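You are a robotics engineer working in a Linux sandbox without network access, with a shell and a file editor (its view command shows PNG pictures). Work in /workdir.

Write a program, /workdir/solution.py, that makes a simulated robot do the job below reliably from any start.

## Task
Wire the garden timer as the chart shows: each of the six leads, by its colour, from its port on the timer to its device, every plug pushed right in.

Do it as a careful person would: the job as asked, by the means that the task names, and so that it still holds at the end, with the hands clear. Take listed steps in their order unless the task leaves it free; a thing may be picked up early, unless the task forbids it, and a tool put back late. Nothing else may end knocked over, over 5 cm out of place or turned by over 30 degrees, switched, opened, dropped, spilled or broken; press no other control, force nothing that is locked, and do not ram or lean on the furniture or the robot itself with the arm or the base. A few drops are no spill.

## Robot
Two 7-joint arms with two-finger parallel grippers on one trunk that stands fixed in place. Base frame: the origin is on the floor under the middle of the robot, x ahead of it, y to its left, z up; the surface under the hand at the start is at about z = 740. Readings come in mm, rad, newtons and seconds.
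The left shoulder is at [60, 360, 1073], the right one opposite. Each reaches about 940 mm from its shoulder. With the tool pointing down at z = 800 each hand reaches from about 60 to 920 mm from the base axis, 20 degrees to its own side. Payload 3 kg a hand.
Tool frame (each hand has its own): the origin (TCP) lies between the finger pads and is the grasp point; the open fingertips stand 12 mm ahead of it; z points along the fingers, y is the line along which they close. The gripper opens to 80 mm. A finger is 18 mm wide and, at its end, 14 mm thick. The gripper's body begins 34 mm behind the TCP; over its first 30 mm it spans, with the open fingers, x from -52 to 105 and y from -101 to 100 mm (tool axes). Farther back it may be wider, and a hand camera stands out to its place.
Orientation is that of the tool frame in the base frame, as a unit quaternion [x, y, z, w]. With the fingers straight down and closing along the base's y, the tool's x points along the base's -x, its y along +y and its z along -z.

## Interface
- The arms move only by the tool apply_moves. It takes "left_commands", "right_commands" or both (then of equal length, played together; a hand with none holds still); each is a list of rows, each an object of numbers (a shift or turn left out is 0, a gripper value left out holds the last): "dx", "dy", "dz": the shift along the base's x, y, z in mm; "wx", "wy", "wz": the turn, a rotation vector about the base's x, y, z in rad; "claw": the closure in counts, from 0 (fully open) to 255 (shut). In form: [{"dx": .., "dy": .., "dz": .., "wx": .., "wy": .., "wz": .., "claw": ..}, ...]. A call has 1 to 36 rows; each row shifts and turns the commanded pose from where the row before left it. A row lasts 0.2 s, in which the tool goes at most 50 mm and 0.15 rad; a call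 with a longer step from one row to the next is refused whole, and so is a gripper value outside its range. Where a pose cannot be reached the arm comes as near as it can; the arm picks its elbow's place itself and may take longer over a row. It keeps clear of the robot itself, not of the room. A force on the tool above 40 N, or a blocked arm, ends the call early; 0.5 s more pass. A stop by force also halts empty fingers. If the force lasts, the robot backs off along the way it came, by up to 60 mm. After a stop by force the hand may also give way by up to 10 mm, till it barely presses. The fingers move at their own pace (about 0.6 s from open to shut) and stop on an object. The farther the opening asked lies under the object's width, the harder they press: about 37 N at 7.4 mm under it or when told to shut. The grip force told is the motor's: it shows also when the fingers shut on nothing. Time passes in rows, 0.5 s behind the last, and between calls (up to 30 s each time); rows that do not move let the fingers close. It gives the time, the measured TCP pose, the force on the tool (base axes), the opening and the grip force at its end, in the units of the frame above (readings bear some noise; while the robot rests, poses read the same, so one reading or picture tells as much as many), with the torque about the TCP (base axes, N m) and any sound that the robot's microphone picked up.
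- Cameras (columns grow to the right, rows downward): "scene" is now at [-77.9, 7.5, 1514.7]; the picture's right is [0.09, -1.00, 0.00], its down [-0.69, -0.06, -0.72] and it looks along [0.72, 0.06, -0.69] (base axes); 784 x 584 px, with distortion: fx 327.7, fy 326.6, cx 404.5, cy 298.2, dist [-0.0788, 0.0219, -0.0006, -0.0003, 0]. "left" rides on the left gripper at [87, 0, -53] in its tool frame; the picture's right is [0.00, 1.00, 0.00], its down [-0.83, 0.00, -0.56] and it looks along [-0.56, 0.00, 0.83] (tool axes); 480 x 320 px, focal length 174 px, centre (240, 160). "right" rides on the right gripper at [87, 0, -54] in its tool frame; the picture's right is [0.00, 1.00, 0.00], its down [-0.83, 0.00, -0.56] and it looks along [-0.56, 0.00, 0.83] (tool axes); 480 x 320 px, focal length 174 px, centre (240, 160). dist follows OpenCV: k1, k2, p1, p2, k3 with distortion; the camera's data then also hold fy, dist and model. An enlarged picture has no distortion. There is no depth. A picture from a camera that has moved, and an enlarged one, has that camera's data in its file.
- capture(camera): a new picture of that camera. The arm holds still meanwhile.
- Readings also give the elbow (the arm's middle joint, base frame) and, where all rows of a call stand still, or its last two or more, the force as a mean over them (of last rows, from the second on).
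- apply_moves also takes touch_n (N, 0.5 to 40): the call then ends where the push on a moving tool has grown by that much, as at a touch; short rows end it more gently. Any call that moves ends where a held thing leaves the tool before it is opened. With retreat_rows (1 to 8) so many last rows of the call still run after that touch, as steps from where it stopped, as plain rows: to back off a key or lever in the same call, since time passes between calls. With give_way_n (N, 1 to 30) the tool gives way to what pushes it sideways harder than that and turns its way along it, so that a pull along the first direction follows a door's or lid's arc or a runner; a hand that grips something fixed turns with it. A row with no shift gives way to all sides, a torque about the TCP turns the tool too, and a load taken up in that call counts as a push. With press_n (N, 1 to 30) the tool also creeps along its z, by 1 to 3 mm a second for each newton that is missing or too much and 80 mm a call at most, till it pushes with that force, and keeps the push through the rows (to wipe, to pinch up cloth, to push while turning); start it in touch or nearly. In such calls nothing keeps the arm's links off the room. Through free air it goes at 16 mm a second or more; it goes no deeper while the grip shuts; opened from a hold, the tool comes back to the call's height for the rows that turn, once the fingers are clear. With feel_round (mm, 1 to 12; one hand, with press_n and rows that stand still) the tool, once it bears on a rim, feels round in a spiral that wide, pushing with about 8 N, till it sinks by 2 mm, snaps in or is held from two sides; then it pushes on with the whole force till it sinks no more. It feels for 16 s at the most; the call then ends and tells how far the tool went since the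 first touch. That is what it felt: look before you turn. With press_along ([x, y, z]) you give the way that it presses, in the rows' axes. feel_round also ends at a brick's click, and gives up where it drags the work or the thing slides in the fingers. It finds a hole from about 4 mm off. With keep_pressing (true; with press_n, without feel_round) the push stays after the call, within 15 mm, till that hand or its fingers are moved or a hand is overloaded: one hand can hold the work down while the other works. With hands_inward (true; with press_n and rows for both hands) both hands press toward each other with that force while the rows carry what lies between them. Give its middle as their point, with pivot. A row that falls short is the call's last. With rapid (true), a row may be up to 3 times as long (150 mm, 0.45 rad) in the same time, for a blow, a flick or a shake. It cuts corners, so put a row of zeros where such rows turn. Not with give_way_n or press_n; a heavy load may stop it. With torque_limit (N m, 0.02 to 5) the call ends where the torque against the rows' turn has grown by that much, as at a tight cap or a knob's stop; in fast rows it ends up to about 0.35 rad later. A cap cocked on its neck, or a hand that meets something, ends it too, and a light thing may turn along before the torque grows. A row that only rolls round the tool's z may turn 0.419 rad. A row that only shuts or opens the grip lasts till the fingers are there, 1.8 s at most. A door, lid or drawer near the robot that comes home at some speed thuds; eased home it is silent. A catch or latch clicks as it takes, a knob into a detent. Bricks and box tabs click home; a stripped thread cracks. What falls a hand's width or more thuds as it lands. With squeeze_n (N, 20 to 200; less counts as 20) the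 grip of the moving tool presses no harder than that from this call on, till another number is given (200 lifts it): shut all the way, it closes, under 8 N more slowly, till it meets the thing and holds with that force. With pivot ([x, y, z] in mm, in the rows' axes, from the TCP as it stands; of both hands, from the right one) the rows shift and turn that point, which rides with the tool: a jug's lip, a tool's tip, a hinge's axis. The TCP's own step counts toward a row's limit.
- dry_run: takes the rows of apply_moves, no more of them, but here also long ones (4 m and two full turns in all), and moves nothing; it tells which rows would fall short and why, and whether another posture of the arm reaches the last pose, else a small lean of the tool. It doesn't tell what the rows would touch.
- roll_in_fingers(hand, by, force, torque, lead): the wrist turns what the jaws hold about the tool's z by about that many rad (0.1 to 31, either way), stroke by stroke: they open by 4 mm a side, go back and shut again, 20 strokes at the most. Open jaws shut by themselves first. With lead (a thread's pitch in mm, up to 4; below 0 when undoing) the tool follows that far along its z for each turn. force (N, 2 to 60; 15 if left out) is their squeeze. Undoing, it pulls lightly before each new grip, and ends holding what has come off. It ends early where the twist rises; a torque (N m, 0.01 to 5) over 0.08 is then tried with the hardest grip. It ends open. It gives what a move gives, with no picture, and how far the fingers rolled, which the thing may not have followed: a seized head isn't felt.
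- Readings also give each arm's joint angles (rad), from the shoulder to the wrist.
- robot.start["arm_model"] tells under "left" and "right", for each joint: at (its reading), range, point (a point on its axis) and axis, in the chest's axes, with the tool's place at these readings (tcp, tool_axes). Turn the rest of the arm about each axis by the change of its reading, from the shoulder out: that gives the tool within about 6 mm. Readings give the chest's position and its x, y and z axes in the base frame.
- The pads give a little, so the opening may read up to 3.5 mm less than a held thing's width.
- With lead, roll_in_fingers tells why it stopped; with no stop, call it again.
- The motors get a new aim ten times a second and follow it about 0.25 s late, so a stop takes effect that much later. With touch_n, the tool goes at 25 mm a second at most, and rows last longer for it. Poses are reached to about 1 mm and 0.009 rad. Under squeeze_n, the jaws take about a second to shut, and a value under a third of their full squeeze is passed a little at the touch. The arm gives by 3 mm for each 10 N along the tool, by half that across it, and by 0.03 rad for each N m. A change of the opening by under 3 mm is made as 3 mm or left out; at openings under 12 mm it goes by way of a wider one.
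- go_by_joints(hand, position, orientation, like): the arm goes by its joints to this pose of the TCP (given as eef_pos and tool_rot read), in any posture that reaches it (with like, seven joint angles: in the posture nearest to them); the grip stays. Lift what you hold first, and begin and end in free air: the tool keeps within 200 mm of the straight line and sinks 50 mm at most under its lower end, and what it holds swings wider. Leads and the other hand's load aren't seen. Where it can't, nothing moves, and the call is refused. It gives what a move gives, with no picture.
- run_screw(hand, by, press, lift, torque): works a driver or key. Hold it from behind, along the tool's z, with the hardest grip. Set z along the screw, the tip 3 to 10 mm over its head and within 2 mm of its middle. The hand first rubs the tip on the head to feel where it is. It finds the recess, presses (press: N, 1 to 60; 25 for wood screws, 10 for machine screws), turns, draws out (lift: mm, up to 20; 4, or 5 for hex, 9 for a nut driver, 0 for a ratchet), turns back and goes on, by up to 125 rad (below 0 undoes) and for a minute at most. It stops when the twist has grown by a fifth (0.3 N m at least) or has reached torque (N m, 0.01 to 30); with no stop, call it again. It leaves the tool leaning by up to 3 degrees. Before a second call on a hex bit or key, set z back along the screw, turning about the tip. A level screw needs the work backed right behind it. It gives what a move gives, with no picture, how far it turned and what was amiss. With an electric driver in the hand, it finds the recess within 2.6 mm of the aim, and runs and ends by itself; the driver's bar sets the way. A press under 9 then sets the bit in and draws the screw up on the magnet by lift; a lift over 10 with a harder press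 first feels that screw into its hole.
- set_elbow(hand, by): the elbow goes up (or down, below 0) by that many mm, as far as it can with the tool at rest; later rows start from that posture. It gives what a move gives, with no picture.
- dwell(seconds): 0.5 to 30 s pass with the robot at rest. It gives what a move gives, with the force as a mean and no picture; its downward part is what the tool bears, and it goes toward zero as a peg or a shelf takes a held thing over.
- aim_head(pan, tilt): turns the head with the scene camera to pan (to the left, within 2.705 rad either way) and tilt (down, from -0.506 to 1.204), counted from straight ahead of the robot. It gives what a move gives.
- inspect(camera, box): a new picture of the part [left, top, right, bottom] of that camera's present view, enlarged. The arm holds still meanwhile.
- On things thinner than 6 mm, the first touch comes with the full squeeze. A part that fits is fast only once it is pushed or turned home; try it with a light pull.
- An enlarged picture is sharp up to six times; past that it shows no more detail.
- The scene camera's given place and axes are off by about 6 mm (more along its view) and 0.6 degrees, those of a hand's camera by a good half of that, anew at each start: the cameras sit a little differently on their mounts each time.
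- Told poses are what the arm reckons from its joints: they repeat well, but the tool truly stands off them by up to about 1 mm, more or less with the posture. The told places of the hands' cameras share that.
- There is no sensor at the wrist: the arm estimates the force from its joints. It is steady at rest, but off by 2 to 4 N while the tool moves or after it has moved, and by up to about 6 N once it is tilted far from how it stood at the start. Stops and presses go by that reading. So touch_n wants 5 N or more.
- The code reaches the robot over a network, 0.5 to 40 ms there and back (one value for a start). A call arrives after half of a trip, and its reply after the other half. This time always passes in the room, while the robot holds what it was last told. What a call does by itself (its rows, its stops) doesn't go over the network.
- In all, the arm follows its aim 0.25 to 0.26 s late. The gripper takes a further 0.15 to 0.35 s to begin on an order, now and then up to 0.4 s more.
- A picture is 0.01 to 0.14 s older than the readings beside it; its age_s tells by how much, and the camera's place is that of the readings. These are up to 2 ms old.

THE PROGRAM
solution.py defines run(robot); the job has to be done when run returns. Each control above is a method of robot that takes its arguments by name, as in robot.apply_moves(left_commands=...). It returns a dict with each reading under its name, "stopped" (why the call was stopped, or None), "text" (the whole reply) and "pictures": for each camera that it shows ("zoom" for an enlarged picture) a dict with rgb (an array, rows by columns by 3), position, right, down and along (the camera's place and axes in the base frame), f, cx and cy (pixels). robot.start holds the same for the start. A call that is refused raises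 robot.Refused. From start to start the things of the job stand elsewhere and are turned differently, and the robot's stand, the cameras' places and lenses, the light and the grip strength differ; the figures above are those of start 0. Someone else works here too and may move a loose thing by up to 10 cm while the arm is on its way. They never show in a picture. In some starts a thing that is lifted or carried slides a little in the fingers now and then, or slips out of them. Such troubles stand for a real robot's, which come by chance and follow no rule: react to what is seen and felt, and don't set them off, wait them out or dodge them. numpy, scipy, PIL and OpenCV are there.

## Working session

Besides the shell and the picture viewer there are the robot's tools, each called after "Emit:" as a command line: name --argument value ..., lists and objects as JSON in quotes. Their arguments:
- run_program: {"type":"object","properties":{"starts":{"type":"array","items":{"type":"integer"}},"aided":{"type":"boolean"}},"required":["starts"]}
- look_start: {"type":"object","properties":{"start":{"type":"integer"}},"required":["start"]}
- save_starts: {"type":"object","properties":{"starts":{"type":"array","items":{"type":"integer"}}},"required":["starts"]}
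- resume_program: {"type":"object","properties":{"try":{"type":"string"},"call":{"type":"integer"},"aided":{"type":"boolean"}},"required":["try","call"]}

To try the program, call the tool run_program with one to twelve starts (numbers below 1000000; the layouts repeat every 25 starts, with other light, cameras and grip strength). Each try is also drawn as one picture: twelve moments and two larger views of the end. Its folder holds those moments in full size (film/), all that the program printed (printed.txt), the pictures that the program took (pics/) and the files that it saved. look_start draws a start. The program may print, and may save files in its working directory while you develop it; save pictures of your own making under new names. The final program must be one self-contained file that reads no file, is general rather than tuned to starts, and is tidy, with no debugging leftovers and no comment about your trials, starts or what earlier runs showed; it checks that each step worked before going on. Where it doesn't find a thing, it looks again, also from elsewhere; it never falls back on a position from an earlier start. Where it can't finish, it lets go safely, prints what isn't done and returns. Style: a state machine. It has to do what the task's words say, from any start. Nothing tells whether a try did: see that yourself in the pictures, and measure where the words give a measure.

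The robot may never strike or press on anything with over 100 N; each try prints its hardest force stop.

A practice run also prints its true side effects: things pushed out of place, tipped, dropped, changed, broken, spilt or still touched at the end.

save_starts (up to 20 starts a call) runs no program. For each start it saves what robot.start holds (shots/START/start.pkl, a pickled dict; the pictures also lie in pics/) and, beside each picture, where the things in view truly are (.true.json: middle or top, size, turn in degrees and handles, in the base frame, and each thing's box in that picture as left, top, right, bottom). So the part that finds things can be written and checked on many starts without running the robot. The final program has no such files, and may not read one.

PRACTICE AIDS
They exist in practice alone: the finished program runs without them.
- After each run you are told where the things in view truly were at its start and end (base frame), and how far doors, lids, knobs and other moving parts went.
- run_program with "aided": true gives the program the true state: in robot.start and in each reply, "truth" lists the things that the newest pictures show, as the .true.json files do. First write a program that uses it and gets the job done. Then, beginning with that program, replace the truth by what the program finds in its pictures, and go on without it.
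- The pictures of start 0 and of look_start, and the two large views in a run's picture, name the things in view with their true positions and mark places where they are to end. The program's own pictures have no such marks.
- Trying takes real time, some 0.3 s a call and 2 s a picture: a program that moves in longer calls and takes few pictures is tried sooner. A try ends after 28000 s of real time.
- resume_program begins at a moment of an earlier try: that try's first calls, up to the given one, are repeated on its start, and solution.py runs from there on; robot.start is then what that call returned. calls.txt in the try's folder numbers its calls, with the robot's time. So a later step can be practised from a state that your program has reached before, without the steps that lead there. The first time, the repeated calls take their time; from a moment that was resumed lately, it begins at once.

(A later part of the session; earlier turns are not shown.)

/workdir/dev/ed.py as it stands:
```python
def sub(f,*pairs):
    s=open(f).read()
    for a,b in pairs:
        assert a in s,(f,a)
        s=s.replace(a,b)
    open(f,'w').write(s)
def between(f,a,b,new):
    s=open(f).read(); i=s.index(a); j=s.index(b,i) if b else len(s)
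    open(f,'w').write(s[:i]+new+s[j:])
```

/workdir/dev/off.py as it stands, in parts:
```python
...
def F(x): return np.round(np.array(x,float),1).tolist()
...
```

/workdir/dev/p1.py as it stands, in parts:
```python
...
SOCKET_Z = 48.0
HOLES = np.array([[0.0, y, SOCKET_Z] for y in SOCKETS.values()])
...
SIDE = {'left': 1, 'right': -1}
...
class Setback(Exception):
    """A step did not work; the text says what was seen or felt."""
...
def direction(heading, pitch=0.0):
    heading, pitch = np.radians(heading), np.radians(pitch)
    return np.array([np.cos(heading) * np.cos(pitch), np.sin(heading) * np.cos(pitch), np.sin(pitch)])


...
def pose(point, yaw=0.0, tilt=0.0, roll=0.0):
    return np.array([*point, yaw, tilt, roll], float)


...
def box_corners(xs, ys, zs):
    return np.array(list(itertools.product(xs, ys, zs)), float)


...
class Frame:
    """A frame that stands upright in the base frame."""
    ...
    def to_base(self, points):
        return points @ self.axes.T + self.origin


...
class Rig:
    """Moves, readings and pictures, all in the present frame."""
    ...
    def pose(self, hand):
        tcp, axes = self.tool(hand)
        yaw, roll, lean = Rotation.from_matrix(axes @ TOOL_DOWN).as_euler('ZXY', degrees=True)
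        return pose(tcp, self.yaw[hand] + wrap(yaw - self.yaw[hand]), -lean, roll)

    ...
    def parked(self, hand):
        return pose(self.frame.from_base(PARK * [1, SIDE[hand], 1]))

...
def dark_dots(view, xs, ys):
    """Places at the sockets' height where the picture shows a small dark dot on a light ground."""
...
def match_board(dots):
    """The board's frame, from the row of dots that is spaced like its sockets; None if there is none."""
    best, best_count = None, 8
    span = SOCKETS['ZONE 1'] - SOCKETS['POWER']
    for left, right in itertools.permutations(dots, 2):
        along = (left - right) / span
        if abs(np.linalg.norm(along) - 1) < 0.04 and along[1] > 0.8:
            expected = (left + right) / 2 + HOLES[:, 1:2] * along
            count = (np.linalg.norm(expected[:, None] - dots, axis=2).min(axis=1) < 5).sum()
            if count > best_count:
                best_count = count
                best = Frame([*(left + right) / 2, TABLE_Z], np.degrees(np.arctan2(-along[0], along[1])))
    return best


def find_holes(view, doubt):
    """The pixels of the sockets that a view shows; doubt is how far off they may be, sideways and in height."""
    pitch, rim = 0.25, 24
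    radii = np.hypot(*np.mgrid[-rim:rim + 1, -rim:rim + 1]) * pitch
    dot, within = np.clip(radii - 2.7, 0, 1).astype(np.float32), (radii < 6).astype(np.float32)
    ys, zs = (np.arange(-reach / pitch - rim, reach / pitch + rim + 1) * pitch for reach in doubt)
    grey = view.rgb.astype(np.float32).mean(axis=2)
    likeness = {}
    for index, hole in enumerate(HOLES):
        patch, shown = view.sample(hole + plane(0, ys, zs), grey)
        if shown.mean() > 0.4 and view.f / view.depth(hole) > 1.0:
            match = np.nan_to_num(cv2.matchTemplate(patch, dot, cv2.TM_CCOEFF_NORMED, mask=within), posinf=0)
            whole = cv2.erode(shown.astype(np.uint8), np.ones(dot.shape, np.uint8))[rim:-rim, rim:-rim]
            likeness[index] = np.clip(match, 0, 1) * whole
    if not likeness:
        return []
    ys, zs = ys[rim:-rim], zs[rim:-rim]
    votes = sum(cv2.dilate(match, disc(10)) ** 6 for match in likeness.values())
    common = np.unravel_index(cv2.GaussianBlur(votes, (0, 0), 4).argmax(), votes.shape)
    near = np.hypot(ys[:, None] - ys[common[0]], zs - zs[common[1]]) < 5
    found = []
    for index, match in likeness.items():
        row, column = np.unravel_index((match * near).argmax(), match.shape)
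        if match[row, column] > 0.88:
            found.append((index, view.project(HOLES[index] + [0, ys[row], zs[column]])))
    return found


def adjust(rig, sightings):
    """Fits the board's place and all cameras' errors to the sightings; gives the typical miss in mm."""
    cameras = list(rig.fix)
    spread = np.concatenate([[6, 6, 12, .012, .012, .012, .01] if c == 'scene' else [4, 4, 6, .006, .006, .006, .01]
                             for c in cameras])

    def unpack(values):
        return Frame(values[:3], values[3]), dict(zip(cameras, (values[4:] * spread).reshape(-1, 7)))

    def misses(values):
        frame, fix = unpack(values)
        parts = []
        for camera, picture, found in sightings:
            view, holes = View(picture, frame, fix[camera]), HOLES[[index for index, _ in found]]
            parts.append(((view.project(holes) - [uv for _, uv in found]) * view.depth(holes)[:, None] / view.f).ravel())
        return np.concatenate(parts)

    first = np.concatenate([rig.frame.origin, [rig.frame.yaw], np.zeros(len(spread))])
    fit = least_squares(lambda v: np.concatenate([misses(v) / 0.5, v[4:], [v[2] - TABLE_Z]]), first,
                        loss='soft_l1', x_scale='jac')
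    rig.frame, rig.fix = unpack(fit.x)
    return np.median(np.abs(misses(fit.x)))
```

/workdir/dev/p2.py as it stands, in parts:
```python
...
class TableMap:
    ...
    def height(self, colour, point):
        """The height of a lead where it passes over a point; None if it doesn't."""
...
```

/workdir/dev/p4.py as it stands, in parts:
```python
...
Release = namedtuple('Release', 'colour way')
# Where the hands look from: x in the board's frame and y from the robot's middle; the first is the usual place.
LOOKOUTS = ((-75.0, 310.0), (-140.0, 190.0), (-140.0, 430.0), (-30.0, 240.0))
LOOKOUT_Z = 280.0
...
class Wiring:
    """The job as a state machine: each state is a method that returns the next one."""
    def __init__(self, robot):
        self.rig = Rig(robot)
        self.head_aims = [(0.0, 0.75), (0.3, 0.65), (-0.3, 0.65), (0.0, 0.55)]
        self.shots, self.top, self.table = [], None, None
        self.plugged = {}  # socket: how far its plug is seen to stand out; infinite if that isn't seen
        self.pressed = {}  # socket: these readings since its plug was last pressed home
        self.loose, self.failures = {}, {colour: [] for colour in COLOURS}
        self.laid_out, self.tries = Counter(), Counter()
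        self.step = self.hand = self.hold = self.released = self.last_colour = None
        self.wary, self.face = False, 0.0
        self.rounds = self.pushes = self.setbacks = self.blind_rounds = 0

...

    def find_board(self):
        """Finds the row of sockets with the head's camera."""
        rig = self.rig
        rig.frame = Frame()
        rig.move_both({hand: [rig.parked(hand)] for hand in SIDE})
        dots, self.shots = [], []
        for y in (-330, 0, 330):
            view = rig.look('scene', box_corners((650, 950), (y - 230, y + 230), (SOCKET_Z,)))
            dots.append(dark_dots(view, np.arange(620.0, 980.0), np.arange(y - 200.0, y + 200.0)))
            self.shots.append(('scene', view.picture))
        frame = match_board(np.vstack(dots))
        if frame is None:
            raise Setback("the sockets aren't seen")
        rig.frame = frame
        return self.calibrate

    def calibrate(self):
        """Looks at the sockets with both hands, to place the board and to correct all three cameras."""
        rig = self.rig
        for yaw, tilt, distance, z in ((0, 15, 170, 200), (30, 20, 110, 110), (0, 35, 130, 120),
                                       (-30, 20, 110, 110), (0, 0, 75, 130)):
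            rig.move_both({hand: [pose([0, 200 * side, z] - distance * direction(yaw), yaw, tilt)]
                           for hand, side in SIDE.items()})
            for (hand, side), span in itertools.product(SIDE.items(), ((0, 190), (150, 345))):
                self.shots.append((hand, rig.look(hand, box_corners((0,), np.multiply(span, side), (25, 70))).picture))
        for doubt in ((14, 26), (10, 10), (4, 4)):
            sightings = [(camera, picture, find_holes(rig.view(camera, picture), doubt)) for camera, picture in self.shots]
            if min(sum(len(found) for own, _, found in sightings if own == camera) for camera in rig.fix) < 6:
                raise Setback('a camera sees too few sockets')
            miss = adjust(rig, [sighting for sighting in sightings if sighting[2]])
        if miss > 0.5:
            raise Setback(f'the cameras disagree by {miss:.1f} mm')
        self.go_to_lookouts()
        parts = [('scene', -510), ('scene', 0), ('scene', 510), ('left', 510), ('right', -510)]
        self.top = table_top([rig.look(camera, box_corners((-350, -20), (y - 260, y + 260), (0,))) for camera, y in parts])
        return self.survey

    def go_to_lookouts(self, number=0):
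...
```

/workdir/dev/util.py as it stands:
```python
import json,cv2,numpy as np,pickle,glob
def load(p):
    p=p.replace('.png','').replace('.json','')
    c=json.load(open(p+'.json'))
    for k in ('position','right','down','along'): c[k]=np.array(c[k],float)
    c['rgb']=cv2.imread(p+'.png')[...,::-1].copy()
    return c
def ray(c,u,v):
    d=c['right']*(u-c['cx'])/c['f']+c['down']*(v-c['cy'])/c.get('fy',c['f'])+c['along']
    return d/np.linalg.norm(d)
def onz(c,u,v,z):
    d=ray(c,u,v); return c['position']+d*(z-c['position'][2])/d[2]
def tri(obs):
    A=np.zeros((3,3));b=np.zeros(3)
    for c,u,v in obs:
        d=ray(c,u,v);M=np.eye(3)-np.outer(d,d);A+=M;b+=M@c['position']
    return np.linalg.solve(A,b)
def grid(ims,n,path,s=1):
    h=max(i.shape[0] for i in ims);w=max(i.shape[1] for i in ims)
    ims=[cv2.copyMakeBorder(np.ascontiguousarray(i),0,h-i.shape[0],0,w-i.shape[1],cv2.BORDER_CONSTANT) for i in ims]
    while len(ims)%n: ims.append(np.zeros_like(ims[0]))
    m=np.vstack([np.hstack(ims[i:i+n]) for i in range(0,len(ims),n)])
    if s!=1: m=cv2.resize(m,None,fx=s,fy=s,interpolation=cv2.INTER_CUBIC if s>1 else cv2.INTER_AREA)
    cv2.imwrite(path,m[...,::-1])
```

```bash
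cd /workdir; dev/brief.sh 028_start8 028_start9 028_start10 028_start11 | cut -c1-210
```

```text
== 028_start8
 !calibrate:a camera sees too few sockets !calibrate:a camera sees too few sockets
#98 R1 in 0  yellow->None right 9.1/4.1 BEND [-209,57,12,93,0,0] ~4.4B !take:the fingers stand 5.3 mm apart on the yellow lead
#120 R2 in 0  yellow->None left 10.0/5.0 BEND [-250,182,31,-66,0,0] ~4.8B !take:the fingers stand 0.0 mm apart on the yellow lead
#142 R3 in 0  yellow->None left 14.7/5.7 BEND [-249,180,31,-69,0,0] ~5.5B !take:the fingers stand 0.0 mm apart on the yellow lead
#164 R4 in 0  yellow->None right 10.9/5.9 BEND [-205,33,28,108,0,0] !approach:the yellow cable isn't seen where it was
#182 R5 in 0  yellow->None left 11.0/6.0 BEND [-243,164,31,-69,0,0] ~5.7B !take:the fingers stand 0.0 mm apart on the yellow lead
#204 R6 in 0  yellow->None right 14.7/5.7 BEND [-204,32,28,114,0,0] !approach:the yellow cable isn't seen where it was
#222 R7 in 0  yellow->ZONE 2 left 15.2/6.1 direct [-214,102,35,-66,10,0] !approach:the yellow plug isn't seen where it was
#240 R8 in 0  yellow->None left 18.8/5.8 BEND [-247,179,31,-75,0,0] ~5.6B !take:the fingers stand 0.0 mm apart on the yellow lead
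#262 R9 in 0  blue->ZONE 4 right 1.0/0.7 direct [-187,-216,14,76,16,0] ~0.7d P(-0.0,23)0.99/-1.0 H(5.1,35)
#305 R10 in 1 blu-18:-2.2 blue->BEANS right 0.8/0.8 direct [-222,-91,14,42,22,0] ~0.8d P(1.4,23)0.91/2.7 H(3.8,30)
#348 R11 in 2 blu169:0.0/3.0 red->None left 8.4/3.4 BEND [-100,371,12,-174,0,0] !approach:the fingers have no room at the red lead
#368 R12 in 2 blu169:0.0/3.0 red->None left 8.5/3.5 BEND [-116,324,28,-84,0,0] ~3.4B !take:the fingers stand 0.0 mm apart on the red lead
#392 R13 in 2 blu169:0.0/3.0 red->None left 8.7/3.7 BEND [-117,338,26,-84,0,0] ~3.6B !take:the fingers stand 0.0 mm apart on the red lead
#416 R14 in 2 blu169:0.0/3.0 red->None left 8.8/3.8 BEND [-80,367,30,-24,0,0] ~4.3B !take:the fingers stand 0.0 mm apart on the red lead
#440 R15 in 2 blu169:0.0/3.0 red->None left 8.3/3.3 BEND [-131,355,18,-126,0,0] ~4.2B !take:the fingers stand 0.0 mm apart on the red lead
#464 R16 in 2 blu169:0.0/3.0 red->None left 8.3/3.3 BEND [-139,322,26,-84,0,0] ~3.3B !take:the fingers stand 0.0 mm apart on the red lead
#488 R17 in 2 blu169:0.0/3.0 red->None left 11.2/6.2 BEND [-76,338,28,-60,16,0] ~5.9B !take:the fingers stand 0.0 mm apart on the red lead
#512 R18 in 2 blu169:0.0/3.0 red->None left 7.7/2.7 BEND [-147,351,21,-132,0,0] ~3.1B !take:the fingers stand 0.0 mm apart on the red lead
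#536 R19 in 2 blu169:0.0/3.0 black->None right 9.8/4.8 BEND [-49,-231,13,-0,8,0] ~4.7B lay_out
#567 R20 in 2 blu169:0.0/3.0 black->24 V right 1.3/0.7 direct [-164,-516,14,-36,16,0] ~0.7d P(-1.8,25)0.31/3.0 H(4.3,34)
#611 R21 in 3 blu169:0.0/3.0 bla-169:-2.0 black->POWER right 1.8/1.8 direct [-58,-430,15,-36,8,7] ~1.8d P(-1.1,21)0.24/-3.3 H(4.1,35)
#655 R22 in 4 blu169:0.0/3.0 bla-90:-2.3 white->None left 7.8/2.8 BEND [-182,286,22,-120,0,0] ~3.4B !take:the fingers stand 0.0 mm apart on the white lead
#680 R23 in 4 blu169:0.0/3.0 white->None right 8.4/3.4 BEND [-175,215,26,102,0,0] !approach:the white cable isn't seen where it was
#701 R24 in 4 blu169:0.0/3.0 blu-18:-1.5 white->None left 7.7/2.7 BEND [-167,302,12,-174,0,0] !approach:the fingers have no room at the white lead
#722 R25 in 4 blu169:0.0/3.0 white->None left 8.6/3.6 BEND [-163,168,25,-75,0,0] ~2.9B !take:the fingers stand 0.0 mm apart on the white lead
#747 R26 in 4 blu169:0.0/3.0 white->None left 10.1/5.1 BEND [-187,264,27,-90,0,0] ~4.9B !take:the fingers stand 0.0 mm apart on the white lead
#772 R27 in 4 blu169:0.0/3.0 white->None left 10.3/5.3 BEND [-138,217,28,-84,0,0] ~4.1B !take:the fingers stand 0.0 mm apart on the white lead
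#797 R28 in 4 blu169:0.0/3.0 white->None left 10.6/5.6 BEND [-183,243,30,-72,0,0] ~5.2B !take:the fingers stand 0.0 mm apart on the white lead
#822 R29 in 4 blu169:0.0/3.0 white->None left 11.0/6.0 BEND [-132,161,27,-84,0,0] ~5.0B !take:the fingers stand 0.0 mm apart on the white lead
#847 R30 in 4 blu169:0.0/3.0 green->None right 6.7/1.7 BEND [-140,-343,12,-9,0,0] ~1.7B lay_out
#878 R31 in 4 blu169:0.0/3.0 green->ZONE 1 right 2.7/0.8 direct [-87,-459,14,-33,16,0] ~0.8d P(1.3,24)0.99/0.8 H(3.3,33)
#928 R32 in 5 blu169:0.0/3.0 gre90:0.0/3.0 green->LAWN right 3.2/3.2 RELAY [-142,-322,14,-78,16,0] ~3.2R lay_down
#958 !!! the green  !survey:the green lead isn't seen where it was let go slip_free
#975 R34 in 5 blu169:0.0/3.0 gre90:0.0/3.0 yellow->ZONE 2 left 19.6/5.5 direct [-214,100,34,-67,7,0] !approach:the yellow plug isn't seen where it was
#996 R35 in 5 blu169:0.0/3.0 gre90:0.0/3.0 yellow->None right 12.2/7.2 BEND [-212,50,31,96,0,0] ~5.1B !take:the fingers stand 5.7 mm apart on the yellow lead
#1021 R36 in 5 blu169:0.0/3.0 gre90:0.0/3.0 yellow->None left 15.5/6.5 BEND [-240,158,32,-72,0,0] ~5.6B !take:the fingers stand 0.0 mm apart on the yellow lead
#1046 R37 in 5 blu169:0.0/3.0 gre90:0.0/3.0 yellow->None right 12.5/7.5 BEND [-211,51,37,90,0,0] ~5.8B !take:the fingers met something beside the yellow lead
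#1070 R38 in 5 blu169:0.0/3.0 gre90:0.0/3.0 yellow->None right 16.0/7.0 BEND [-214,51,42,87,0,0] !approach:the yellow cable isn't seen where it was
#1091 R39 in 5 blu169:0.0/3.0 gre90:0.0/3.0 yellow->None left 19.5/6.5 BEND [-215,70,13,-66,8,0] ~8.9B !take:the fingers stand 0.0 mm apart on the yellow lead
#1116 R40 in 5 blu169:0.0/3.0 gre90:0.0/3.0 yellow->ZONE 2 left 24.0/5.9 direct [-216,102,36,-63,11,0] !approach:the yellow plug isn't seen where it was
#1137 R41 in 5 blu169:0.0/3.0 gre90:0.0/3.0 yellow->ZONE 2 left 26.8/5.7 direct [-215,101,35,-64,9,0] !approach:the yellow plug isn't seen where it was
#1158 R42 in 5 blu169:0.0/3.0 gre90:0.0/3.0 red->None left 10.3/5.3 BEND [-103,352,30,-51,0,0] ~5.0B !take:the fingers stand 0.0 mm apart on the red lead
#1183 R43 in 5 blu169:0.0/3.0 gre90:0.0/3.0 red->None left 11.3/6.3 BEND [-131,272,29,-69,0,0] ~4.7B !take:the fingers stand 0.0 mm apart on the red lead
#1208 R44 in 5 blu169:0.0/3.0 gre90:0.0/3.0 red->None left 10.9/5.9 BEND [-120,229,28,-81,0,0] ~4.8B !take:the fingers stand 0.0 mm apart on the red lead
#1233 R45 in 5 blu169:0.0/3.0 gre90:0.0/3.0 red->None left 11.5/6.5 BEND [-138,290,31,-66,0,0] ~7.5B !take:the fingers stand 0.0 mm apart on the red lead
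#1258 R46 in 5 blu169:0.0/3.0 gre90:0.0/3.0 red->None left 12.2/3.2 BEND [-147,347,21,-120,0,0] ~3.9B !take:the fingers stand 0.0 mm apart on the red lead
#1283 R47 in 5 blu169:0.0/3.0 gre90:0.0/3.0 red->None left 10.2/5.2 BEND [-120,232,28,-78,0,0] ~5.3B !take:the fingers stand 0.0 mm apart on the red lead
#1308 R48 in 5 blu169:0.0/3.0 gre90:0.0/3.0 red->None left 12.6/3.6 BEND [-121,364,37,-0,0,0] ~5.2B !take:the fingers stand 0.0 mm apart on the red lead
#1333 R49 in 5 blu169:0.0/3.0 gre90:0.0/3.0 red->None left 12.5/3.5 BEND [-98,345,29,-60,0,0] ~3.1B !take:the fingers stand 0.0 mm apart on the red lead
#1358 R50 in 5 blu169:0.0/3.0 gre90:0.0/3.0 white->None left 10.4/5.4 BEND [-162,163,24,-84,0,0] ~4.9B !take:the fingers stand 0.0 mm apart on the white lead
#1383 R51 in 5 blu169:0.0/3.0 gre90:0.0/3.0 white->None left 10.4/5.4 BEND [-162,158,23,-84,0,0] ~5.4B !take:the fingers stand 0.0 mm apart on the white lead
#1408 R52 in 5 blu169:0.0/3.0 gre90:0.0/3.0 white->None left 12.3/3.3 BEND [-187,266,27,-90,0,0] ~3.1B !take:the fingers stand 0.0 mm apart on the white lead
#1433 R53 in 5 blu169:0.0/3.0 gre90:0.0/3.0 white->None right 10.0/5.0 BEND [-130,148,31,102,0,0] !approach:the white cable isn't seen where it was
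#1454 R54 in 5 blu169:0.0/3.0 gre90:0.0/3.0 white->None left 12.0/3.0 BEND [-182,285,21,-114,0,0] ~4.0B !take:the fingers stand 0.0 mm apart on the white lead
#1479 R55 in 5 blu169:0.0/3.0 gre90:0.0/3.0
== 028_start9

#36 R1 in 0  red->None left 6.7/1.7 BEND [-75,324,12,12,0,0] ~1.7B lay_out
#63 R2 in 0  red->ZONE 3 left 2.5/0.8 direct [-94,463,14,24,16,0] ~0.8d P(-0.5,21)0.99/-0.1 H(-0.6,32)
#110 R3 in 1 red18:-1.5 red->ROSES left 4.8/4.8 RELAY [-138,416,14,80,16,0] ~5.0R lay_down
#138 R4 in 1  red->ROSES right 0.9/0.9 direct [-76,110,14,-5,16,0] ~0.9d P(-1.6,24)0.99/0.4 H(0.3,32)
#183 R5 in 2 red18:-2.3 red-247:-2.4 blue->None right 7.1/2.1 BEND [-243,-349,12,45,0,0] ~2.1B lay_out
#212 R6 in 2  blue->ZONE 4 right 3.3/2.5 direct [-37,-500,14,28,16,0] ~0.8d P(-1.4,22)0.99/-1.0 H(-0.4,33)
#259 R7 in 3 blu-18:-2.2 blue->BEANS right 3.2/3.2 RELAY [-123,-400,14,-79,16,0] ~3.2R lay_down
#289 R8 in 3 red18:-1.4 blue->BEANS left 0.8/0.8 direct [-121,30,14,31,16,0] ~0.8d P(-1.8,25)0.99/1.2 H(-0.9,31)
#336 R9 in 4 blu169:-2.0 black->None right 6.8/1.8 BEND [-121,-318,12,-17,0,0] ~1.8B lay_out
#367 R10 in 4  black->24 V right 2.2/0.8 direct [-88,-456,14,-31,16,0] ~0.8d P(-2.6,24)0.18/3.4 H(-0.5,32)
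#412 R11 in 5 bla-169:-2.6 black->POWER right 0.8/0.8 direct [-110,-513,14,-49,16,0] ~0.8d P(-1.7,22)0.20/-0.8 H(-0.3,30)
#459 R12 in 6 bla-90:-2.9 yellow->HEDGE left 0.9/0.7 direct [-158,216,14,-85,16,0] ~0.7d P(-1.6,25)0.99/-0.7 H(-1.2,32)
#508 R13 in 7 yel325:-2.3 yellow->ZONE 2 left 3.2/3.2 direct [-181,152,14,-82,16,0] ~2.9d P(-0.7,23)0.99/1.3 H(-0.8,31)
#554 R14 in 8 yel54:0.55/5.5 white->None left 7.0/2.0 BEND [-186,414,12,-142,0,0] ~1.8B lay_out
#587 R15 in 8 yel54:0.55/4.3 white->RAIN left 2.8/1.8 direct [-99,547,14,-10,16,0] ~0.8d P(-1.1,23)0.87/0.6 H(-0.0,32)
#637 R16 in 9 yel54:-1.9 whi-54:-3.3 white->SENSOR left 4.5/4.5 RELAY [-80,369,16,55,0,-12] ~4.2R lay_down
#669 R17 in 9  white->SENSOR right 4.0/4.0 direct [-179,50,14,68,16,0] ~1.0d P(-1.7,24)0.99/0.2 H(0.4,31)
#717 R18 in 10 whi-325:-2.2 green->None right 6.7/1.7 BEND [-186,-297,12,153,0,0] ~1.7B lay_out
#750 R19 in 10  green->ZONE 1 right 2.7/0.8 direct [-82,-461,14,-34,16,0] ~0.8d P(-2.1,23)0.99/-1.7 H(-1.0,31)
#800 R20 in 11 gre90:-2.5 whi-54:-2.1 green->LAWN right 3.5/3.5 RELAY [-138,-313,12,-92,0,0] ~3.6R lay_down
#831 R21 in 11  green->LAWN left 0.9/0.9 direct [-175,-215,14,-67,16,0] ~0.9d P(-1.7,22)0.99/-0.0 H(-1.2,30)
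#881 R22 in 12 gre247:-2.7 
== 028_start10

#36 R1 in 0  black->24 V right 11.3/2.1 direct [-80,-67,16,106,0,-12] ~2.1d lay_down
#62 R2 in 0  yellow->ZONE 2 left 0.7/0.7 direct [-226,91,14,-93,16,0] ~0.7d P(-1.7,23)0.97/-1.3 H(5.2,32)
#102 R3 in 1 yel54:-1.7 yellow->HEDGE left 3.0/3.0 direct [-174,128,14,-46,16,0] ~2.6d lay_down
#130 R4 in 1  yellow->HEDGE left 0.7/0.7 direct [-143,320,14,34,16,0] ~0.7d P(-1.0,24)0.99/-0.9 H(5.3,33)
#172 R5 in 2 yel325:-1.7 red->None left 8.9/3.9 BEND [-95,287,14,-38,16,0] ~5.4B !draw_out:the red lead was held up
#199 !!! an arm  !survey:an arm was held up on its way slip_free
#203 !!! an arm  !survey:an arm was held up on its way
#204 R8 in 2  blue->ZONE 4 right 0.9/0.8 direct [-168,-90,14,92,16,0] ~0.8d P(-2.0,22)0.99/-1.5 H(5.2,31)
#247 R9 in 3 blu-18:-2.4 blue->BEANS left 1.1/1.1 direct [-215,-7,14,51,16,0] ~0.7d P(-1.2,25)0.97/-0.5 H(4.3,30)
#290 R10 in 4 blu169:-2.2 red->None left 8.5/3.5 BEND [-134,386,12,19,0,0] !approach:the fingers have no room at the red lead
#311 R11 in 4 blu-18:-1.6 red->None left 8.8/3.8 BEND [-145,371,12,-98,0,0] ~3.7B lay_out
#341 R12 in 4  red->ZONE 3 left 3.0/2.2 direct [-40,501,14,-9,16,0] ~0.8d P(-2.1,23)0.98/-0.3 H(3.4,33)
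#389 R13 in 5 red18:-1.6 red->ROSES left 3.8/3.8 RELAY [-115,411,14,75,16,0] ~3.3R lay_down
#420 R14 in 5  red->ROSES right 6.2/6.2 direct [-176,-35,14,43,16,0] ~7.0d P(-1.2,25)0.98/-1.0 H(5.1,35)
#464 R15 in 6 red-247:-1.8 black->None right 7.0/2.0 BEND [-85,-327,12,-1,0,0] ~2.1B lay_out
#495 R16 in 6  black->24 V right 2.9/1.4 direct [-105,-474,14,-6,16,0] ~0.7d P(-1.1,22)0.17/2.8 H(4.3,31)
#539 R17 in 7 bla-169:-2.3 black->POWER right 0.8/0.8 direct [-51,-519,14,-63,16,0] ~0.8d P(-2.5,24)0.32/1.1 H(4.7,31)
#587 R18 in 8 yel54:-2.5 bla-90:-2.4 white->None left 6.8/1.8 BEND [-169,260,12,17,0,0] ~1.8B lay_out
#620 R19 in 8  white->RAIN left 2.6/0.8 direct [-91,460,14,30,16,0] ~0.8d P(-1.5,22)0.82/1.3 H(4.8,32)
#668 R20 in 9 yel54:-1.7 whi-54:-1.8 bla-90:-1.4 white->SENSOR left 8.5/2.5 CABLE [-152,262,12,77,0,0] ~2.4C lay_out
#698 R21 in 9  white->SENSOR right 2.7/2.7 direct [-103,108,14,26,16,0] ~1.5d lay_down
#729 R22 in 9  white->SENSOR right 0.9/0.9 direct [-117,57,14,5,16,0] ~0.9d P(-1.8,23)0.60/2.3 H(3.7,33)
#778 R23 in 10 whi-325:-1.2 green->None right 6.8/1.8 BEND [-224,-350,12,109,0,0] ~1.8B lay_out
#811 R24 in 10  green->ZONE 1 right 5.2/3.3 RELAY [-81,-457,14,-35,16,0] ~3.3R lay_down
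#844 R25 in 10  green->ZONE 1 left 2.5/1.2 direct [-145,-72,14,36,16,0] ~0.8d P(-1.3,22)0.99/-0.3 H(2.9,33)
#889 R26 in 11 gre90:-2.0 green->LAWN left 1.1/1.1 direct [-161,-302,14,-80,22,0] ~1.4d P(-1.6,22)0.90/-1.4 H(3.3,33)
#938 R27 in 12 gre247:-2.5 
== 028_start11

#36 R1 in 0  yellow->ZONE 2 left 0.8/0.8 direct [-222,71,14,-75,16,0] ~0.8d P(-1.6,24)0.97/-0.5 H(4.1,30)
#75 R2 in 1 yel54:-2.3 yellow->HEDGE left 3.1/3.1 direct [-204,143,14,-41,16,0] ~2.7d lay_down
#102 R3 in 1 yel54:-1.5 yellow->HEDGE left 0.7/0.7 direct [-139,231,14,6,16,0] ~0.7d P(-1.5,24)0.98/-0.7 H(3.6,30)
#142 R4 in 2 yel325:-1.8 black->None right 7.1/2.1 BEND [-58,-337,12,-11,0,0] ~2.0B lay_out
#172 R5 in 2  black->24 V right 2.3/0.8 direct [-83,-459,14,-33,16,0] ~0.8d P(-1.9,23)0.15/-2.2 H(5.0,30)
#214 R6 in 3 bla-169:-2.5 black->POWER right 0.8/0.8 direct [-119,-504,14,-59,16,0] ~0.8d P(-1.4,24)0.23/-0.5 H(5.2,32)
#259 R7 in 4 bla-90:-2.0 red->None left 6.9/1.9 BEND [-74,227,12,-1,0,0] ~1.9B lay_out
#290 R8 in 4  red->ZONE 3 left 2.3/1.4 direct [-126,534,14,4,16,0] ~0.7d P(-1.4,24)0.96/-3.2 H(4.5,31)
#335 R9 in 5 yel325:-2.7 red18:-2.1 red->ROSES left 5.1/5.1 RELAY [-49,414,16,59,0,-12] ~4.6R lay_down
#364 R10 in 5 yel325:-1.9 red->ROSES right 0.9/0.9 direct [-174,316,14,59,16,0] ~0.9d P(-1.3,24)0.98/-1.3 H(4.4,36)
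#411 R11 in 6 yel325:-1.1 yel54:-0.6 red18:-0.7 red-247:-2.5 white->None left 6.7/1.7 BEND [-236,306,12,-153,0,0] ~1.9B lay_out
#443 R12 in 6 yel325:-2.0 yel54:-1.6 red18:-1.6 white->RAIN left 4.7/3.7 RELAY [-121,533,14,-0,16,0] ~3.2R lay_down
#474 R13 in 6  white->RAIN left 4.1/3.3 RELAY [-82,443,14,21,16,0] ~3.3R lay_down
#505 R14 in 6  white->RAIN right 2.0/1.5 direct [-127,235,15,-10,14,0] ~1.1d P(5.2,23)0.71/10.4 P(-0.3,25)0.86/-1.3 H(4.6,31)
#559 R15 in 7 whi-54:-2.7 white->SENSOR right 19.6/11.1 CABLE [-106,6,55,156,0,0] !approach:the white cable isn't seen where it was
#581 R16 in 7  white->SENSOR right 21.1/21.1 direct [-87,-24,22,150,-14,0] !approach:the white plug isn't seen where it was
#603 R17 in 7  white->SENSOR right 14.6/8.6 CABLE [-51,-48,36,143,8,0] !approach:the fingers have no room at the white lead
#625 R18 in 7  white->SENSOR right 15.2/6.7 CABLE [-125,-46,45,-6,0,0] ~6.6C haul_in !haul_in:the white lead was held up
#654 R19 in 7  white->SENSOR right 12.8/6.8 CABLE [-109,-88,51,-0,0,0] ~6.1C lay_out
#684 R20 in 7  white->SENSOR left 8.4/8.4 RELAY [-220,-59,14,-104,17,0] ~7.5R !take:the fingers met something beside the white lead
#709 R21 in 7  white->SENSOR left 4.4/4.4 RELAY [-225,-41,14,-90,16,0] ~4.2R lay_down
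#739 R22 in 7  white->SENSOR right 8.4/8.4 direct [-157,25,18,-54,7,0] ~0.8d P(-2.2,22)0.74/1.3 H(-1.5,32)
#785 R23 in 8 whi-325:-4.0 blue->None right 8.2/3.2 BEND [-128,-399,12,37,0,0] ~6.0B !take:the fingers stand 0.0 mm apart on the blue lead
#811 R24 in 8 whi-54:0.88/-3.7 blue->None right 7.1/2.1 BEND [-154,-411,12,141,0,0] ~2.2B lay_out
#842 R25 in 8  blue->ZONE 4 right 2.0/1.2 direct [-110,-517,14,-11,16,0] ~0.8d P(-1.6,22)0.99/-0.0 H(3.8,31)
#888 R26 in 9 blu-18:0.53/-1.9 whi-54:-2.9 whi-325:-3.3 blue->BEANS right 2.4/2.4 direct [-99,-367,15,-67,8,7] ~1.8d lay_down
#919 R27 in 9  blue->BEANS right 0.7/0.7 direct [-150,-63,14,1,16,0] ~0.7d P(-1.5,26)0.99/-0.0 H(5.8,30)
#963 R28 in 10 blu169:-2.1 green->None right 6.8/1.8 BEND [-161,-390,12,154,0,0] ~1.9B lay_out
#996 R29 in 10 whi-54:-3.6 whi-325:-4.0 green->ZONE 1 right 2.7/0.8 direct [-84,-458,14,-31,16,0] ~0.8d P(-1.8,21)0.99/-0.6 H(5.3,33)
#1045 R30 in 11 gre90:0.26/6.9 green->LAWN right 4.6/4.6 RELAY [-144,-295,14,-87,16,0] ~3.5R lay_down
#1077 R31 in 11 gre90:-2.7 green->LAWN left 1.6/1.6 direct [-167,-7,14,-36,16,0] ~0.8d P(-1.3,25)0.95/-2.6 H(4.9,33)
#1124 R32 in 12 gre247:-2.6 whi-54:-2.7 
```

```bash
cd /workdir/dev; head -12 ../runs/028_start8/log.txt | cut -c1-200; python - <<'E'
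from off import *
s=pickle.load(open('/workdir/runs/028_start8/state01.pkl','rb')); print(s['frame']); 
for k,v in s['fix'].items(): print(k,np.round(v,4))
d='/workdir/runs/028_start8/'
pics=sorted(glob.glob(d+'pics/*_zoom.png'),key=lambda f:int(f.split('/')[-1].split('_')[0]))
ims=[cv2.resize(cv2.imread(f)[...,::-1],(480,320)) for f in pics[:23]]
grid(ims,4,'v/a.png',0.75)
E
```

```text
#0 t2 3s find_board  
#4 t13 11s calibrate [800.0, -52.5, 740.0] -0.00 top None !!! a camera sees too few sockets
#29 t16 2s recover  
#31 t18 3s find_board  
#35 t29 12s calibrate [800.5, -50.0, 740.0] -0.31 top None !!! a camera sees too few sockets
#60 t32 2s recover  
#62 t35 3s find_board  
#66 t56 21s calibrate [778.0, -49.8, 738.9] -0.42 top TableTop(front=-251.0, half_width=597.0) 
#98 t58 6s survey R1 in 0  | gre(-104,-133,6 h86 0.94) yel(-213,101,29 h-67 0.79) blu(-203,-140,6 h77 0.99) blu(-186,-211,6 h76 0.99) 
#108 t58 1s choose yellow->None right cost 9.1/4.1 BEND [-209.2, 57.2, 12.0, 93.0, 0.0, 0.0] cover  
#108 t66 5s approach yellow->None right cost 13.5/4.4 BEND [-215.5, 69.8, 12.0, 123.0, 0.0, 0.0] 
#114 t75 6s take [-215.4, 70.0, 13.4, 122.7, -0.3, -0.0] gap 5.3 F [-0.1, 1.1, 1.1]  !!! the fingers stand 5.3 mm apart on the yellow lead
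(array([778.04089519, -49.83266381, 738.86789926]), np.float64(-0.4175430703481353))
scene [-1.6960e+00  1.4845e+00 -5.3232e+00 -1.1900e-02  2.2000e-03  1.7000e-03
 -2.2000e-03]
left [-1.9884e+01  3.8750e-01 -4.7344e+00 -1.0500e-02  2.7400e-02  4.0000e-04
 -9.6500e-02]
right [ 2.1098e+00  1.3044e+00 -5.0902e+00  5.0000e-04 -1.5000e-03  1.2000e-03
 -9.0000e-04]
```

View /workdir/dev/v/a.png

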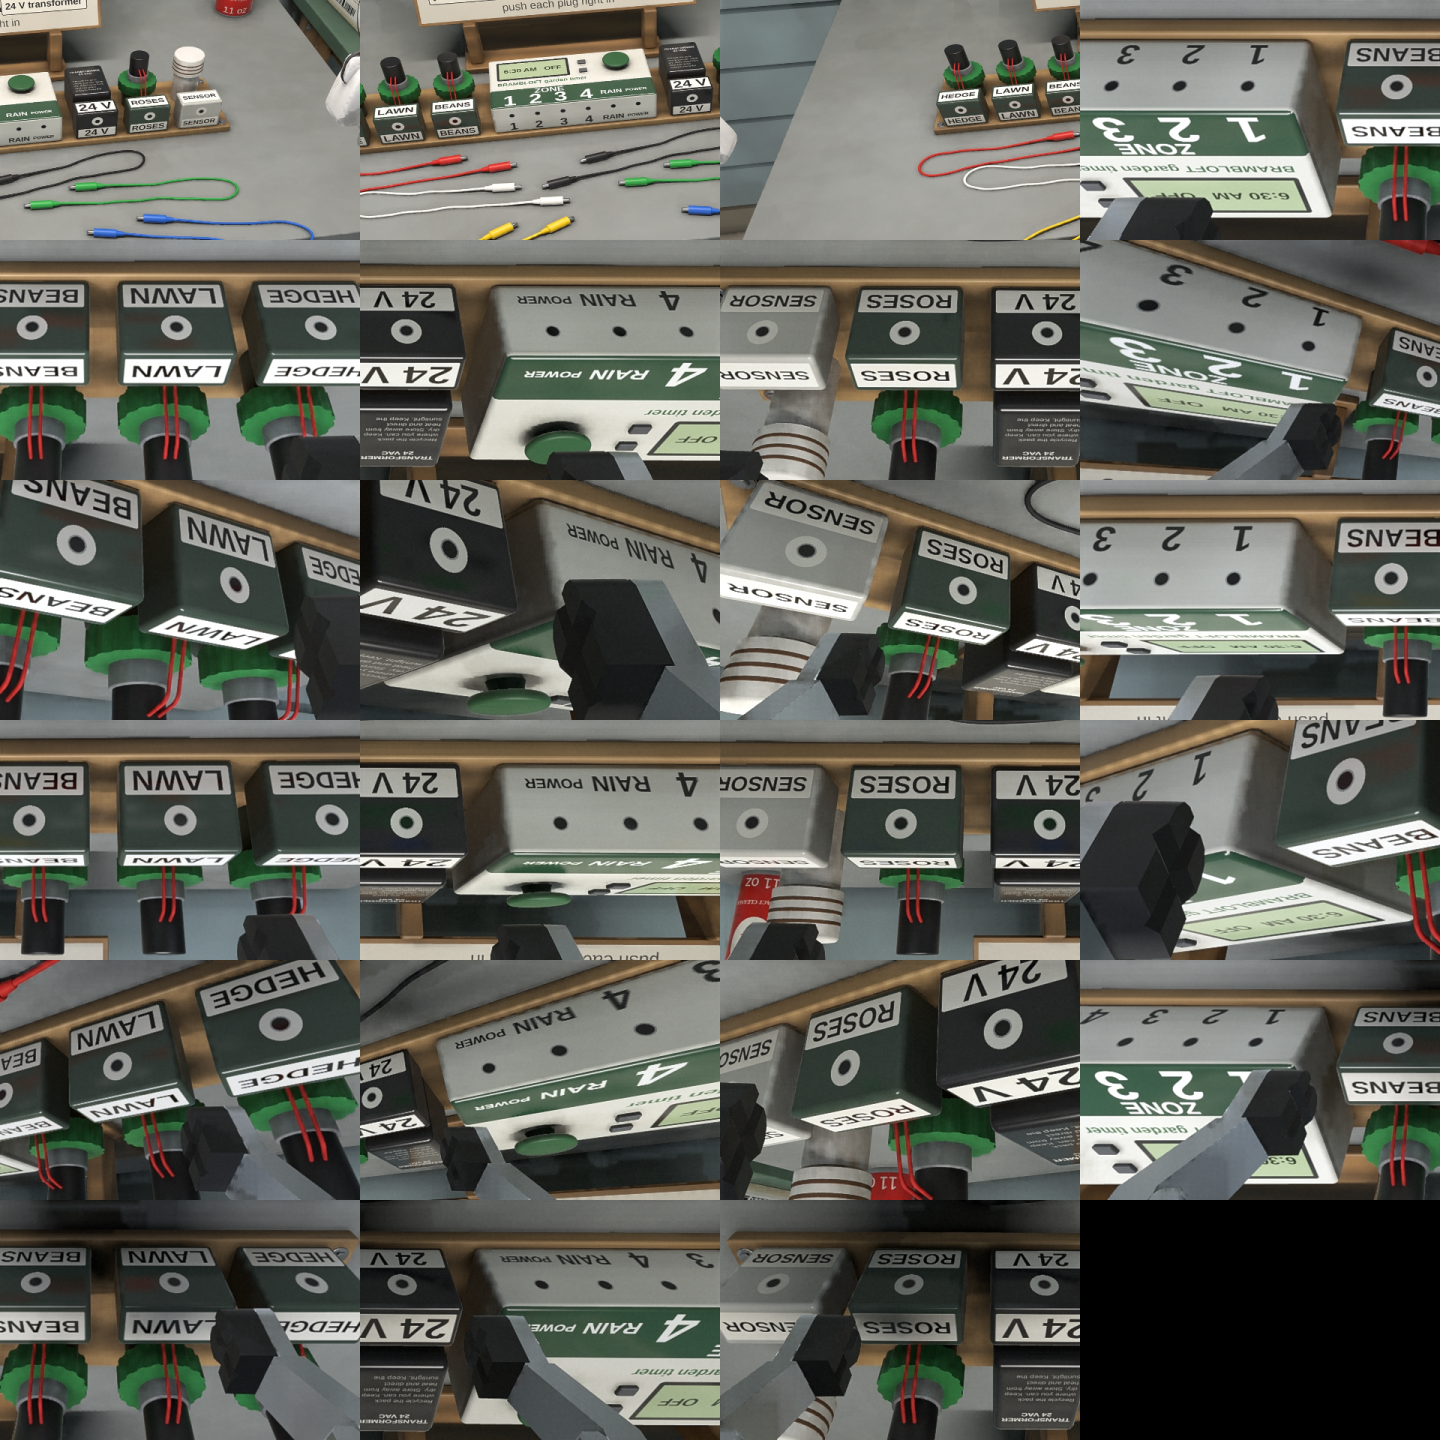

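```bash
cd /workdir/dev; python - <<'E'
from ed import *
sub('p1.py',
("def find_holes(view, doubt):",'''def recentred(frame, views):
    """The board's frame, shifted to where most of the dark dots in these views fall on sockets."""
    dots = np.vstack([dark_dots(view, np.arange(-60.0, 61.0), np.arange(-390.0, 391.0)) for view in views])
    shifts = (dots[:, None] - HOLES[:, :2]).reshape(-1, 2)
    shifts = shifts[np.abs(shifts).max(axis=1) < 50]
    agreeing = max(np.linalg.norm(shifts[:, None] - shifts, axis=2) < 7, key=np.sum, default=np.zeros(0, bool))
    if agreeing.sum() < 7:
        raise Setback("the hands don't see the sockets")
    return Frame(frame.to_base(np.append(shifts[agreeing].mean(axis=0), 0)), frame.yaw)


def find_holes(view, doubt):'''),
('''"""Fits the board's place and all cameras' errors to the sightings; gives the typical miss in mm."""''',
 '''"""Fits the board's place and all cameras' errors to the sightings of sockets; tells if the fit is sound."""'''),
("        for camera, picture, found in sightings:\n","        for camera, picture, found in (sighting for sighting in sightings if sighting[2]):\n"),
("    return np.median(np.abs(misses(fit.x)))","    return np.median(np.abs(misses(fit.x))) < 0.5 and np.abs(fit.x[4:]).max() < 4"),
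)
between('p4.py',"    def find_board(self):","        self.go_to_lookouts()\n        parts",'''    def sighting(self, camera, picture, doubt):
        return camera, picture, find_holes(self.rig.view(camera, picture), doubt)

    def find_board(self):
        """Finds the row of sockets with the head's camera."""
        rig = self.rig
        rig.frame, rig.fix = Frame(), {camera: np.zeros(7) for camera in rig.fix}
        rig.move_both({hand: [rig.parked(hand)] for hand in SIDE})
        views = {y: rig.look('scene', box_corners((650, 950), (y - 230, y + 230), (SOCKET_Z,))) for y in (-330, 0, 330)}
        rig.frame = match_board(np.vstack([dark_dots(view, np.arange(620.0, 980.0), np.arange(y - 200.0, y + 200.0))
                                           for y, view in views.items()]))
        self.sightings = [self.sighting('scene', view.picture, (10, 10)) for view in views.values()]
        return self.calibrate

    def calibrate(self):
        """Looks at the sockets with both hands, to place the board and to correct all three cameras."""
        rig, sightings = self.rig, self.sightings
        for number, (yaw, tilt, distance, z) in enumerate(SOCKET_VIEWS):
            rig.move_both({hand: [pose([0, 200 * side, z] - distance * direction(yaw), yaw, tilt)]
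                           for hand, side in SIDE.items()})
            shots = [(hand, rig.look(hand, box_corners((0,), np.multiply(span, side), (25, 70))).picture)
                     for hand, side in SIDE.items() for span in ((0, 190), (150, 345))]
            if number == 0:
                rig.frame = recentred(rig.frame, [rig.view(*shot) for shot in shots])
            sightings += [self.sighting(*shot, (12, 14)) for shot in shots]
        for doubt in (None, (8, 8), (4, 4)):
            if doubt:
                sightings = [self.sighting(camera, picture, doubt) for camera, picture, _ in sightings]
            seen = Counter(camera for camera, _, found in sightings for _ in found)
            if seen['scene'] < 8 or min(seen[hand] for hand in SIDE) < 16:
                raise Setback('a camera sees too few sockets')
            sound = adjust(rig, sightings)
        if not sound:
            raise Setback('the cameras disagree about the sockets')
''')
sub('p4.py',("self.shots, self.top, self.table = [], None, None","self.sightings, self.top, self.table = [], None, None"),
("LOOKOUTS = (","LOOKOUTS = ("),
("# Where the hands look from: x","# How the hands look at the sockets: yaw, tilt, distance and height.\nSOCKET_VIEWS = ((0, 15, 170, 200), (30, 20, 110, 110), (0, 35, 130, 120), (-30, 20, 110, 110), (0, 0, 75, 130))\n# Where the hands look at the table from: x"))
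sub('p1.py',('''is spaced like its sockets; None if there is none."""''','''is spaced like its sockets."""'''),
("np.degrees(np.arctan2(-along[0], along[1])))\n    return best","np.degrees(np.arctan2(-along[0], along[1])))\n    if best is None:\n        raise Setback(\"the sockets aren't seen\")\n    return best"))
E
cat > t11.py <<'E'
from off import *
import copy
class R:
    def __init__(s,pics): s.pics=iter(pics); s.frame=Frame(); s.fix={c:np.zeros(7) for c in ('scene',*SIDE)}
    view=Rig.view; parked=Rig.parked
    def move_both(s,*a,**k): pass
    def look(s,c,p): return s.view(c,next(s.pics))
_adj=adjust
def adjust(rig,S):
    r=_adj(rig,S); out.append(dict(Counter(c for c,_,f in S for _ in f)).values()); return r
class Done(Exception): pass
for run in sys.argv[1:]:
    d=f'/workdir/runs/{run}/'; pics=[]
    for f in sorted(glob.glob(d+'pics/*_zoom.png'),key=lambda f:int(f.split('/')[-1].split('_')[0]))[:23]:
        j=json.load(open(f[:-3]+'json')); p={a:np.array(b) if isinstance(b,list) else b for a,b in j.items()}; p['rgb']=cv2.imread(f)[...,::-1].copy(); pics.append(p)
    for off in ((0,0,0),(-28,22,0.8),(15,-22,-0.8))[:int(os.environ.get('N',1))]:
        w=Wiring.__new__(Wiring); w.rig=R(pics); out=[]; t=time.time()
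        def stop(): raise Done
        w.go_to_lookouts=stop; msg='ok'
        try:
            w.find_board(); f0=w.rig.frame; w.rig.frame=Frame(f0.origin+[*off[:2],0],f0.yaw+off[2]); w.calibrate()
        except Done: pass
        except Setback as e: msg=str(e)
        print(run,F(f0.origin),round(f0.yaw,2),'->',F(w.rig.frame.origin),round(w.rig.frame.yaw,2),[list(o) for o in out],msg,'maxfix',[round(float(np.abs(v/([6, 6, 12, .012, .012, .012, .01] if c=='scene' else [4, 4, 6, .006, .006, .006, .01])).max()),1) for c,v in w.rig.fix.items()],f'{time.time()-t:.0f}s')
E
N=3 python t11.py 028_start8 028_start9 028_start10 028_start11 018_start3 018_start5 018_start6 018_start7 017_start0 017_start4 015_start2 014_start1
```

```text
028_start8 [800.0, -52.5, 740.0] -0.0 -> [776.6, -49.9, 738.4] 0.02 [] ok maxfix [1.1, 1.0, 0.9] 3s
028_start8 [800.0, -52.5, 740.0] -0.0 -> [776.6, -49.9, 738.4] 0.05 [] ok maxfix [1.1, 1.0, 0.8] 3s
028_start8 [800.0, -52.5, 740.0] -0.0 -> [776.6, -50.0, 738.4] 0.02 [] ok maxfix [1.1, 0.9, 0.9] 3s
028_start9 [765.0, 5.0, 740.0] 0.64 -> [776.7, -0.1, 739.3] 0.12 [] ok maxfix [0.9, 0.8, 1.3] 3s
028_start9 [765.0, 5.0, 740.0] 0.64 -> [776.7, -0.3, 739.4] 0.13 [] ok maxfix [0.9, 0.8, 1.3] 3s
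028_start9 [765.0, 5.0, 740.0] 0.64 -> [776.7, -0.2, 739.3] 0.14 [] ok maxfix [0.9, 0.8, 1.3] 3s
028_start10 [789.5, 48.5, 740.0] -0.95 -> [776.6, 49.8, 739.2] -0.03 [] ok maxfix [0.8, 0.7, 0.6] 3s
028_start10 [789.5, 48.5, 740.0] -0.95 -> [776.6, 49.9, 739.2] -0.02 [] ok maxfix [0.8, 0.7, 0.6] 3s
028_start10 [789.5, 48.5, 740.0] -0.95 -> [776.6, 49.9, 739.2] -0.01 [] ok maxfix [0.8, 0.7, 0.6] 3s
028_start11 [773.5, -95.5, 740.0] 0.32 -> [777.0, -99.7, 739.5] 0.02 [] ok maxfix [0.4, 0.8, 0.5] 3s
028_start11 [773.5, -95.5, 740.0] 0.32 -> [777.0, -99.6, 739.6] 0.0 [] ok maxfix [0.4, 0.7, 0.5] 3s
028_start11 [773.5, -95.5, 740.0] 0.32 -> [777.0, -99.6, 739.5] 0.02 [] ok maxfix [0.4, 0.7, 0.5] 3s
018_start3 [772.0, 3.5, 740.0] -0.0 -> [776.8, 0.2, 739.6] 0.15 [] ok maxfix [0.6, 0.8, 1.6] 3s
018_start3 [772.0, 3.5, 740.0] -0.0 -> [776.8, 0.2, 739.5] 0.14 [] ok maxfix [0.6, 0.8, 1.6] 3s
018_start3 [772.0, 3.5, 740.0] -0.0 -> [776.8, 0.3, 739.6] 0.12 [] ok maxfix [0.6, 0.9, 1.6] 3s
018_start5 [756.5, -5.5, 740.0] 1.6 -> [776.2, -0.3, 740.0] 0.08 [] ok maxfix [1.1, 1.5, 0.7] 3s
018_start5 [756.5, -5.5, 740.0] 1.6 -> [751.1, 9.4, 740.0] 2.4 [] a camera sees too few sockets maxfix [0.0, 0.0, 0.0] 1s
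018_start5 [756.5, -5.5, 740.0] 1.6 -> [776.2, -0.3, 740.0] 0.08 [] ok maxfix [1.1, 1.5, 0.8] 3s
018_start6 [784.5, -50.5, 740.0] 1.6 -> [776.7, -50.3, 740.7] 0.09 [] ok maxfix [1.1, 1.0, 0.7] 3s
018_start6 [784.5, -50.5, 740.0] 1.6 -> [776.7, -50.3, 740.7] 0.09 [] ok maxfix [1.1, 1.0, 0.8] 3s
018_start6 [784.5, -50.5, 740.0] 1.6 -> [776.6, -50.4, 740.7] 0.08 [] ok maxfix [1.2, 1.0, 0.8] 3s
018_start7 [794.5, 1.0, 740.0] -0.95 -> [776.7, 0.9, 739.7] 0.04 [] ok maxfix [0.8, 0.7, 0.9] 3s
018_start7 [794.5, 1.0, 740.0] -0.95 -> [776.7, 0.7, 739.7] 0.04 [] ok maxfix [0.8, 0.7, 0.9] 3s
018_start7 [794.5, 1.0, 740.0] -0.95 -> [776.7, 0.9, 739.8] 0.04 [] ok maxfix [0.8, 0.6, 0.9] 3s
017_start0 [763.0, 103.5, 740.0] -0.0 -> [777.0, 100.6, 739.7] -0.0 [] ok maxfix [0.5, 1.0, 0.6] 3s
017_start0 [763.0, 103.5, 740.0] -0.0 -> [776.9, 100.6, 739.8] 0.0 [] ok maxfix [0.5, 1.1, 0.6] 3s
017_start0 [763.0, 103.5, 740.0] -0.0 -> [777.0, 100.5, 739.7] 0.0 [] ok maxfix [0.5, 1.1, 0.7] 4s
017_start4 [775.0, -53.5, 740.0] 0.64 -> [776.7, -50.3, 738.8] 0.02 [] ok maxfix [0.3, 1.6, 0.7] 3s
017_start4 [775.0, -53.5, 740.0] 0.64 -> [776.8, -50.1, 739.1] 0.04 [] ok maxfix [0.3, 1.6, 0.6] 3s
017_start4 [775.0, -53.5, 740.0] 0.64 -> [776.7, -50.2, 739.0] 0.06 [] ok maxfix [0.2, 1.6, 0.7] 3s
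015_start2 [780.5, -102.0, 740.0] 0.32 -> [776.3, -99.9, 738.8] -0.04 [] ok maxfix [0.3, 0.7, 0.9] 3s
015_start2 [780.5, -102.0, 740.0] 0.32 -> [776.3, -99.9, 738.8] -0.05 [] ok maxfix [0.3, 0.7, 0.9] 3s
015_start2 [780.5, -102.0, 740.0] 0.32 -> [776.3, -99.9, 738.7] -0.05 [] ok maxfix [0.3, 0.7, 0.9] 3s
014_start1 [781.5, -108.5, 740.0] 0.32 -> [776.7, -100.6, 739.7] 0.07 [] ok maxfix [0.6, 1.1, 0.7] 3s
014_start1 [781.5, -108.5, 740.0] 0.32 -> [776.7, -100.6, 739.7] 0.07 [] ok maxfix [0.6, 1.0, 0.7] 3s
014_start1 [781.5, -108.5, 740.0] 0.32 -> [776.7, -100.7, 739.7] 0.09 [] ok maxfix [0.6, 1.1, 0.7] 3s
```

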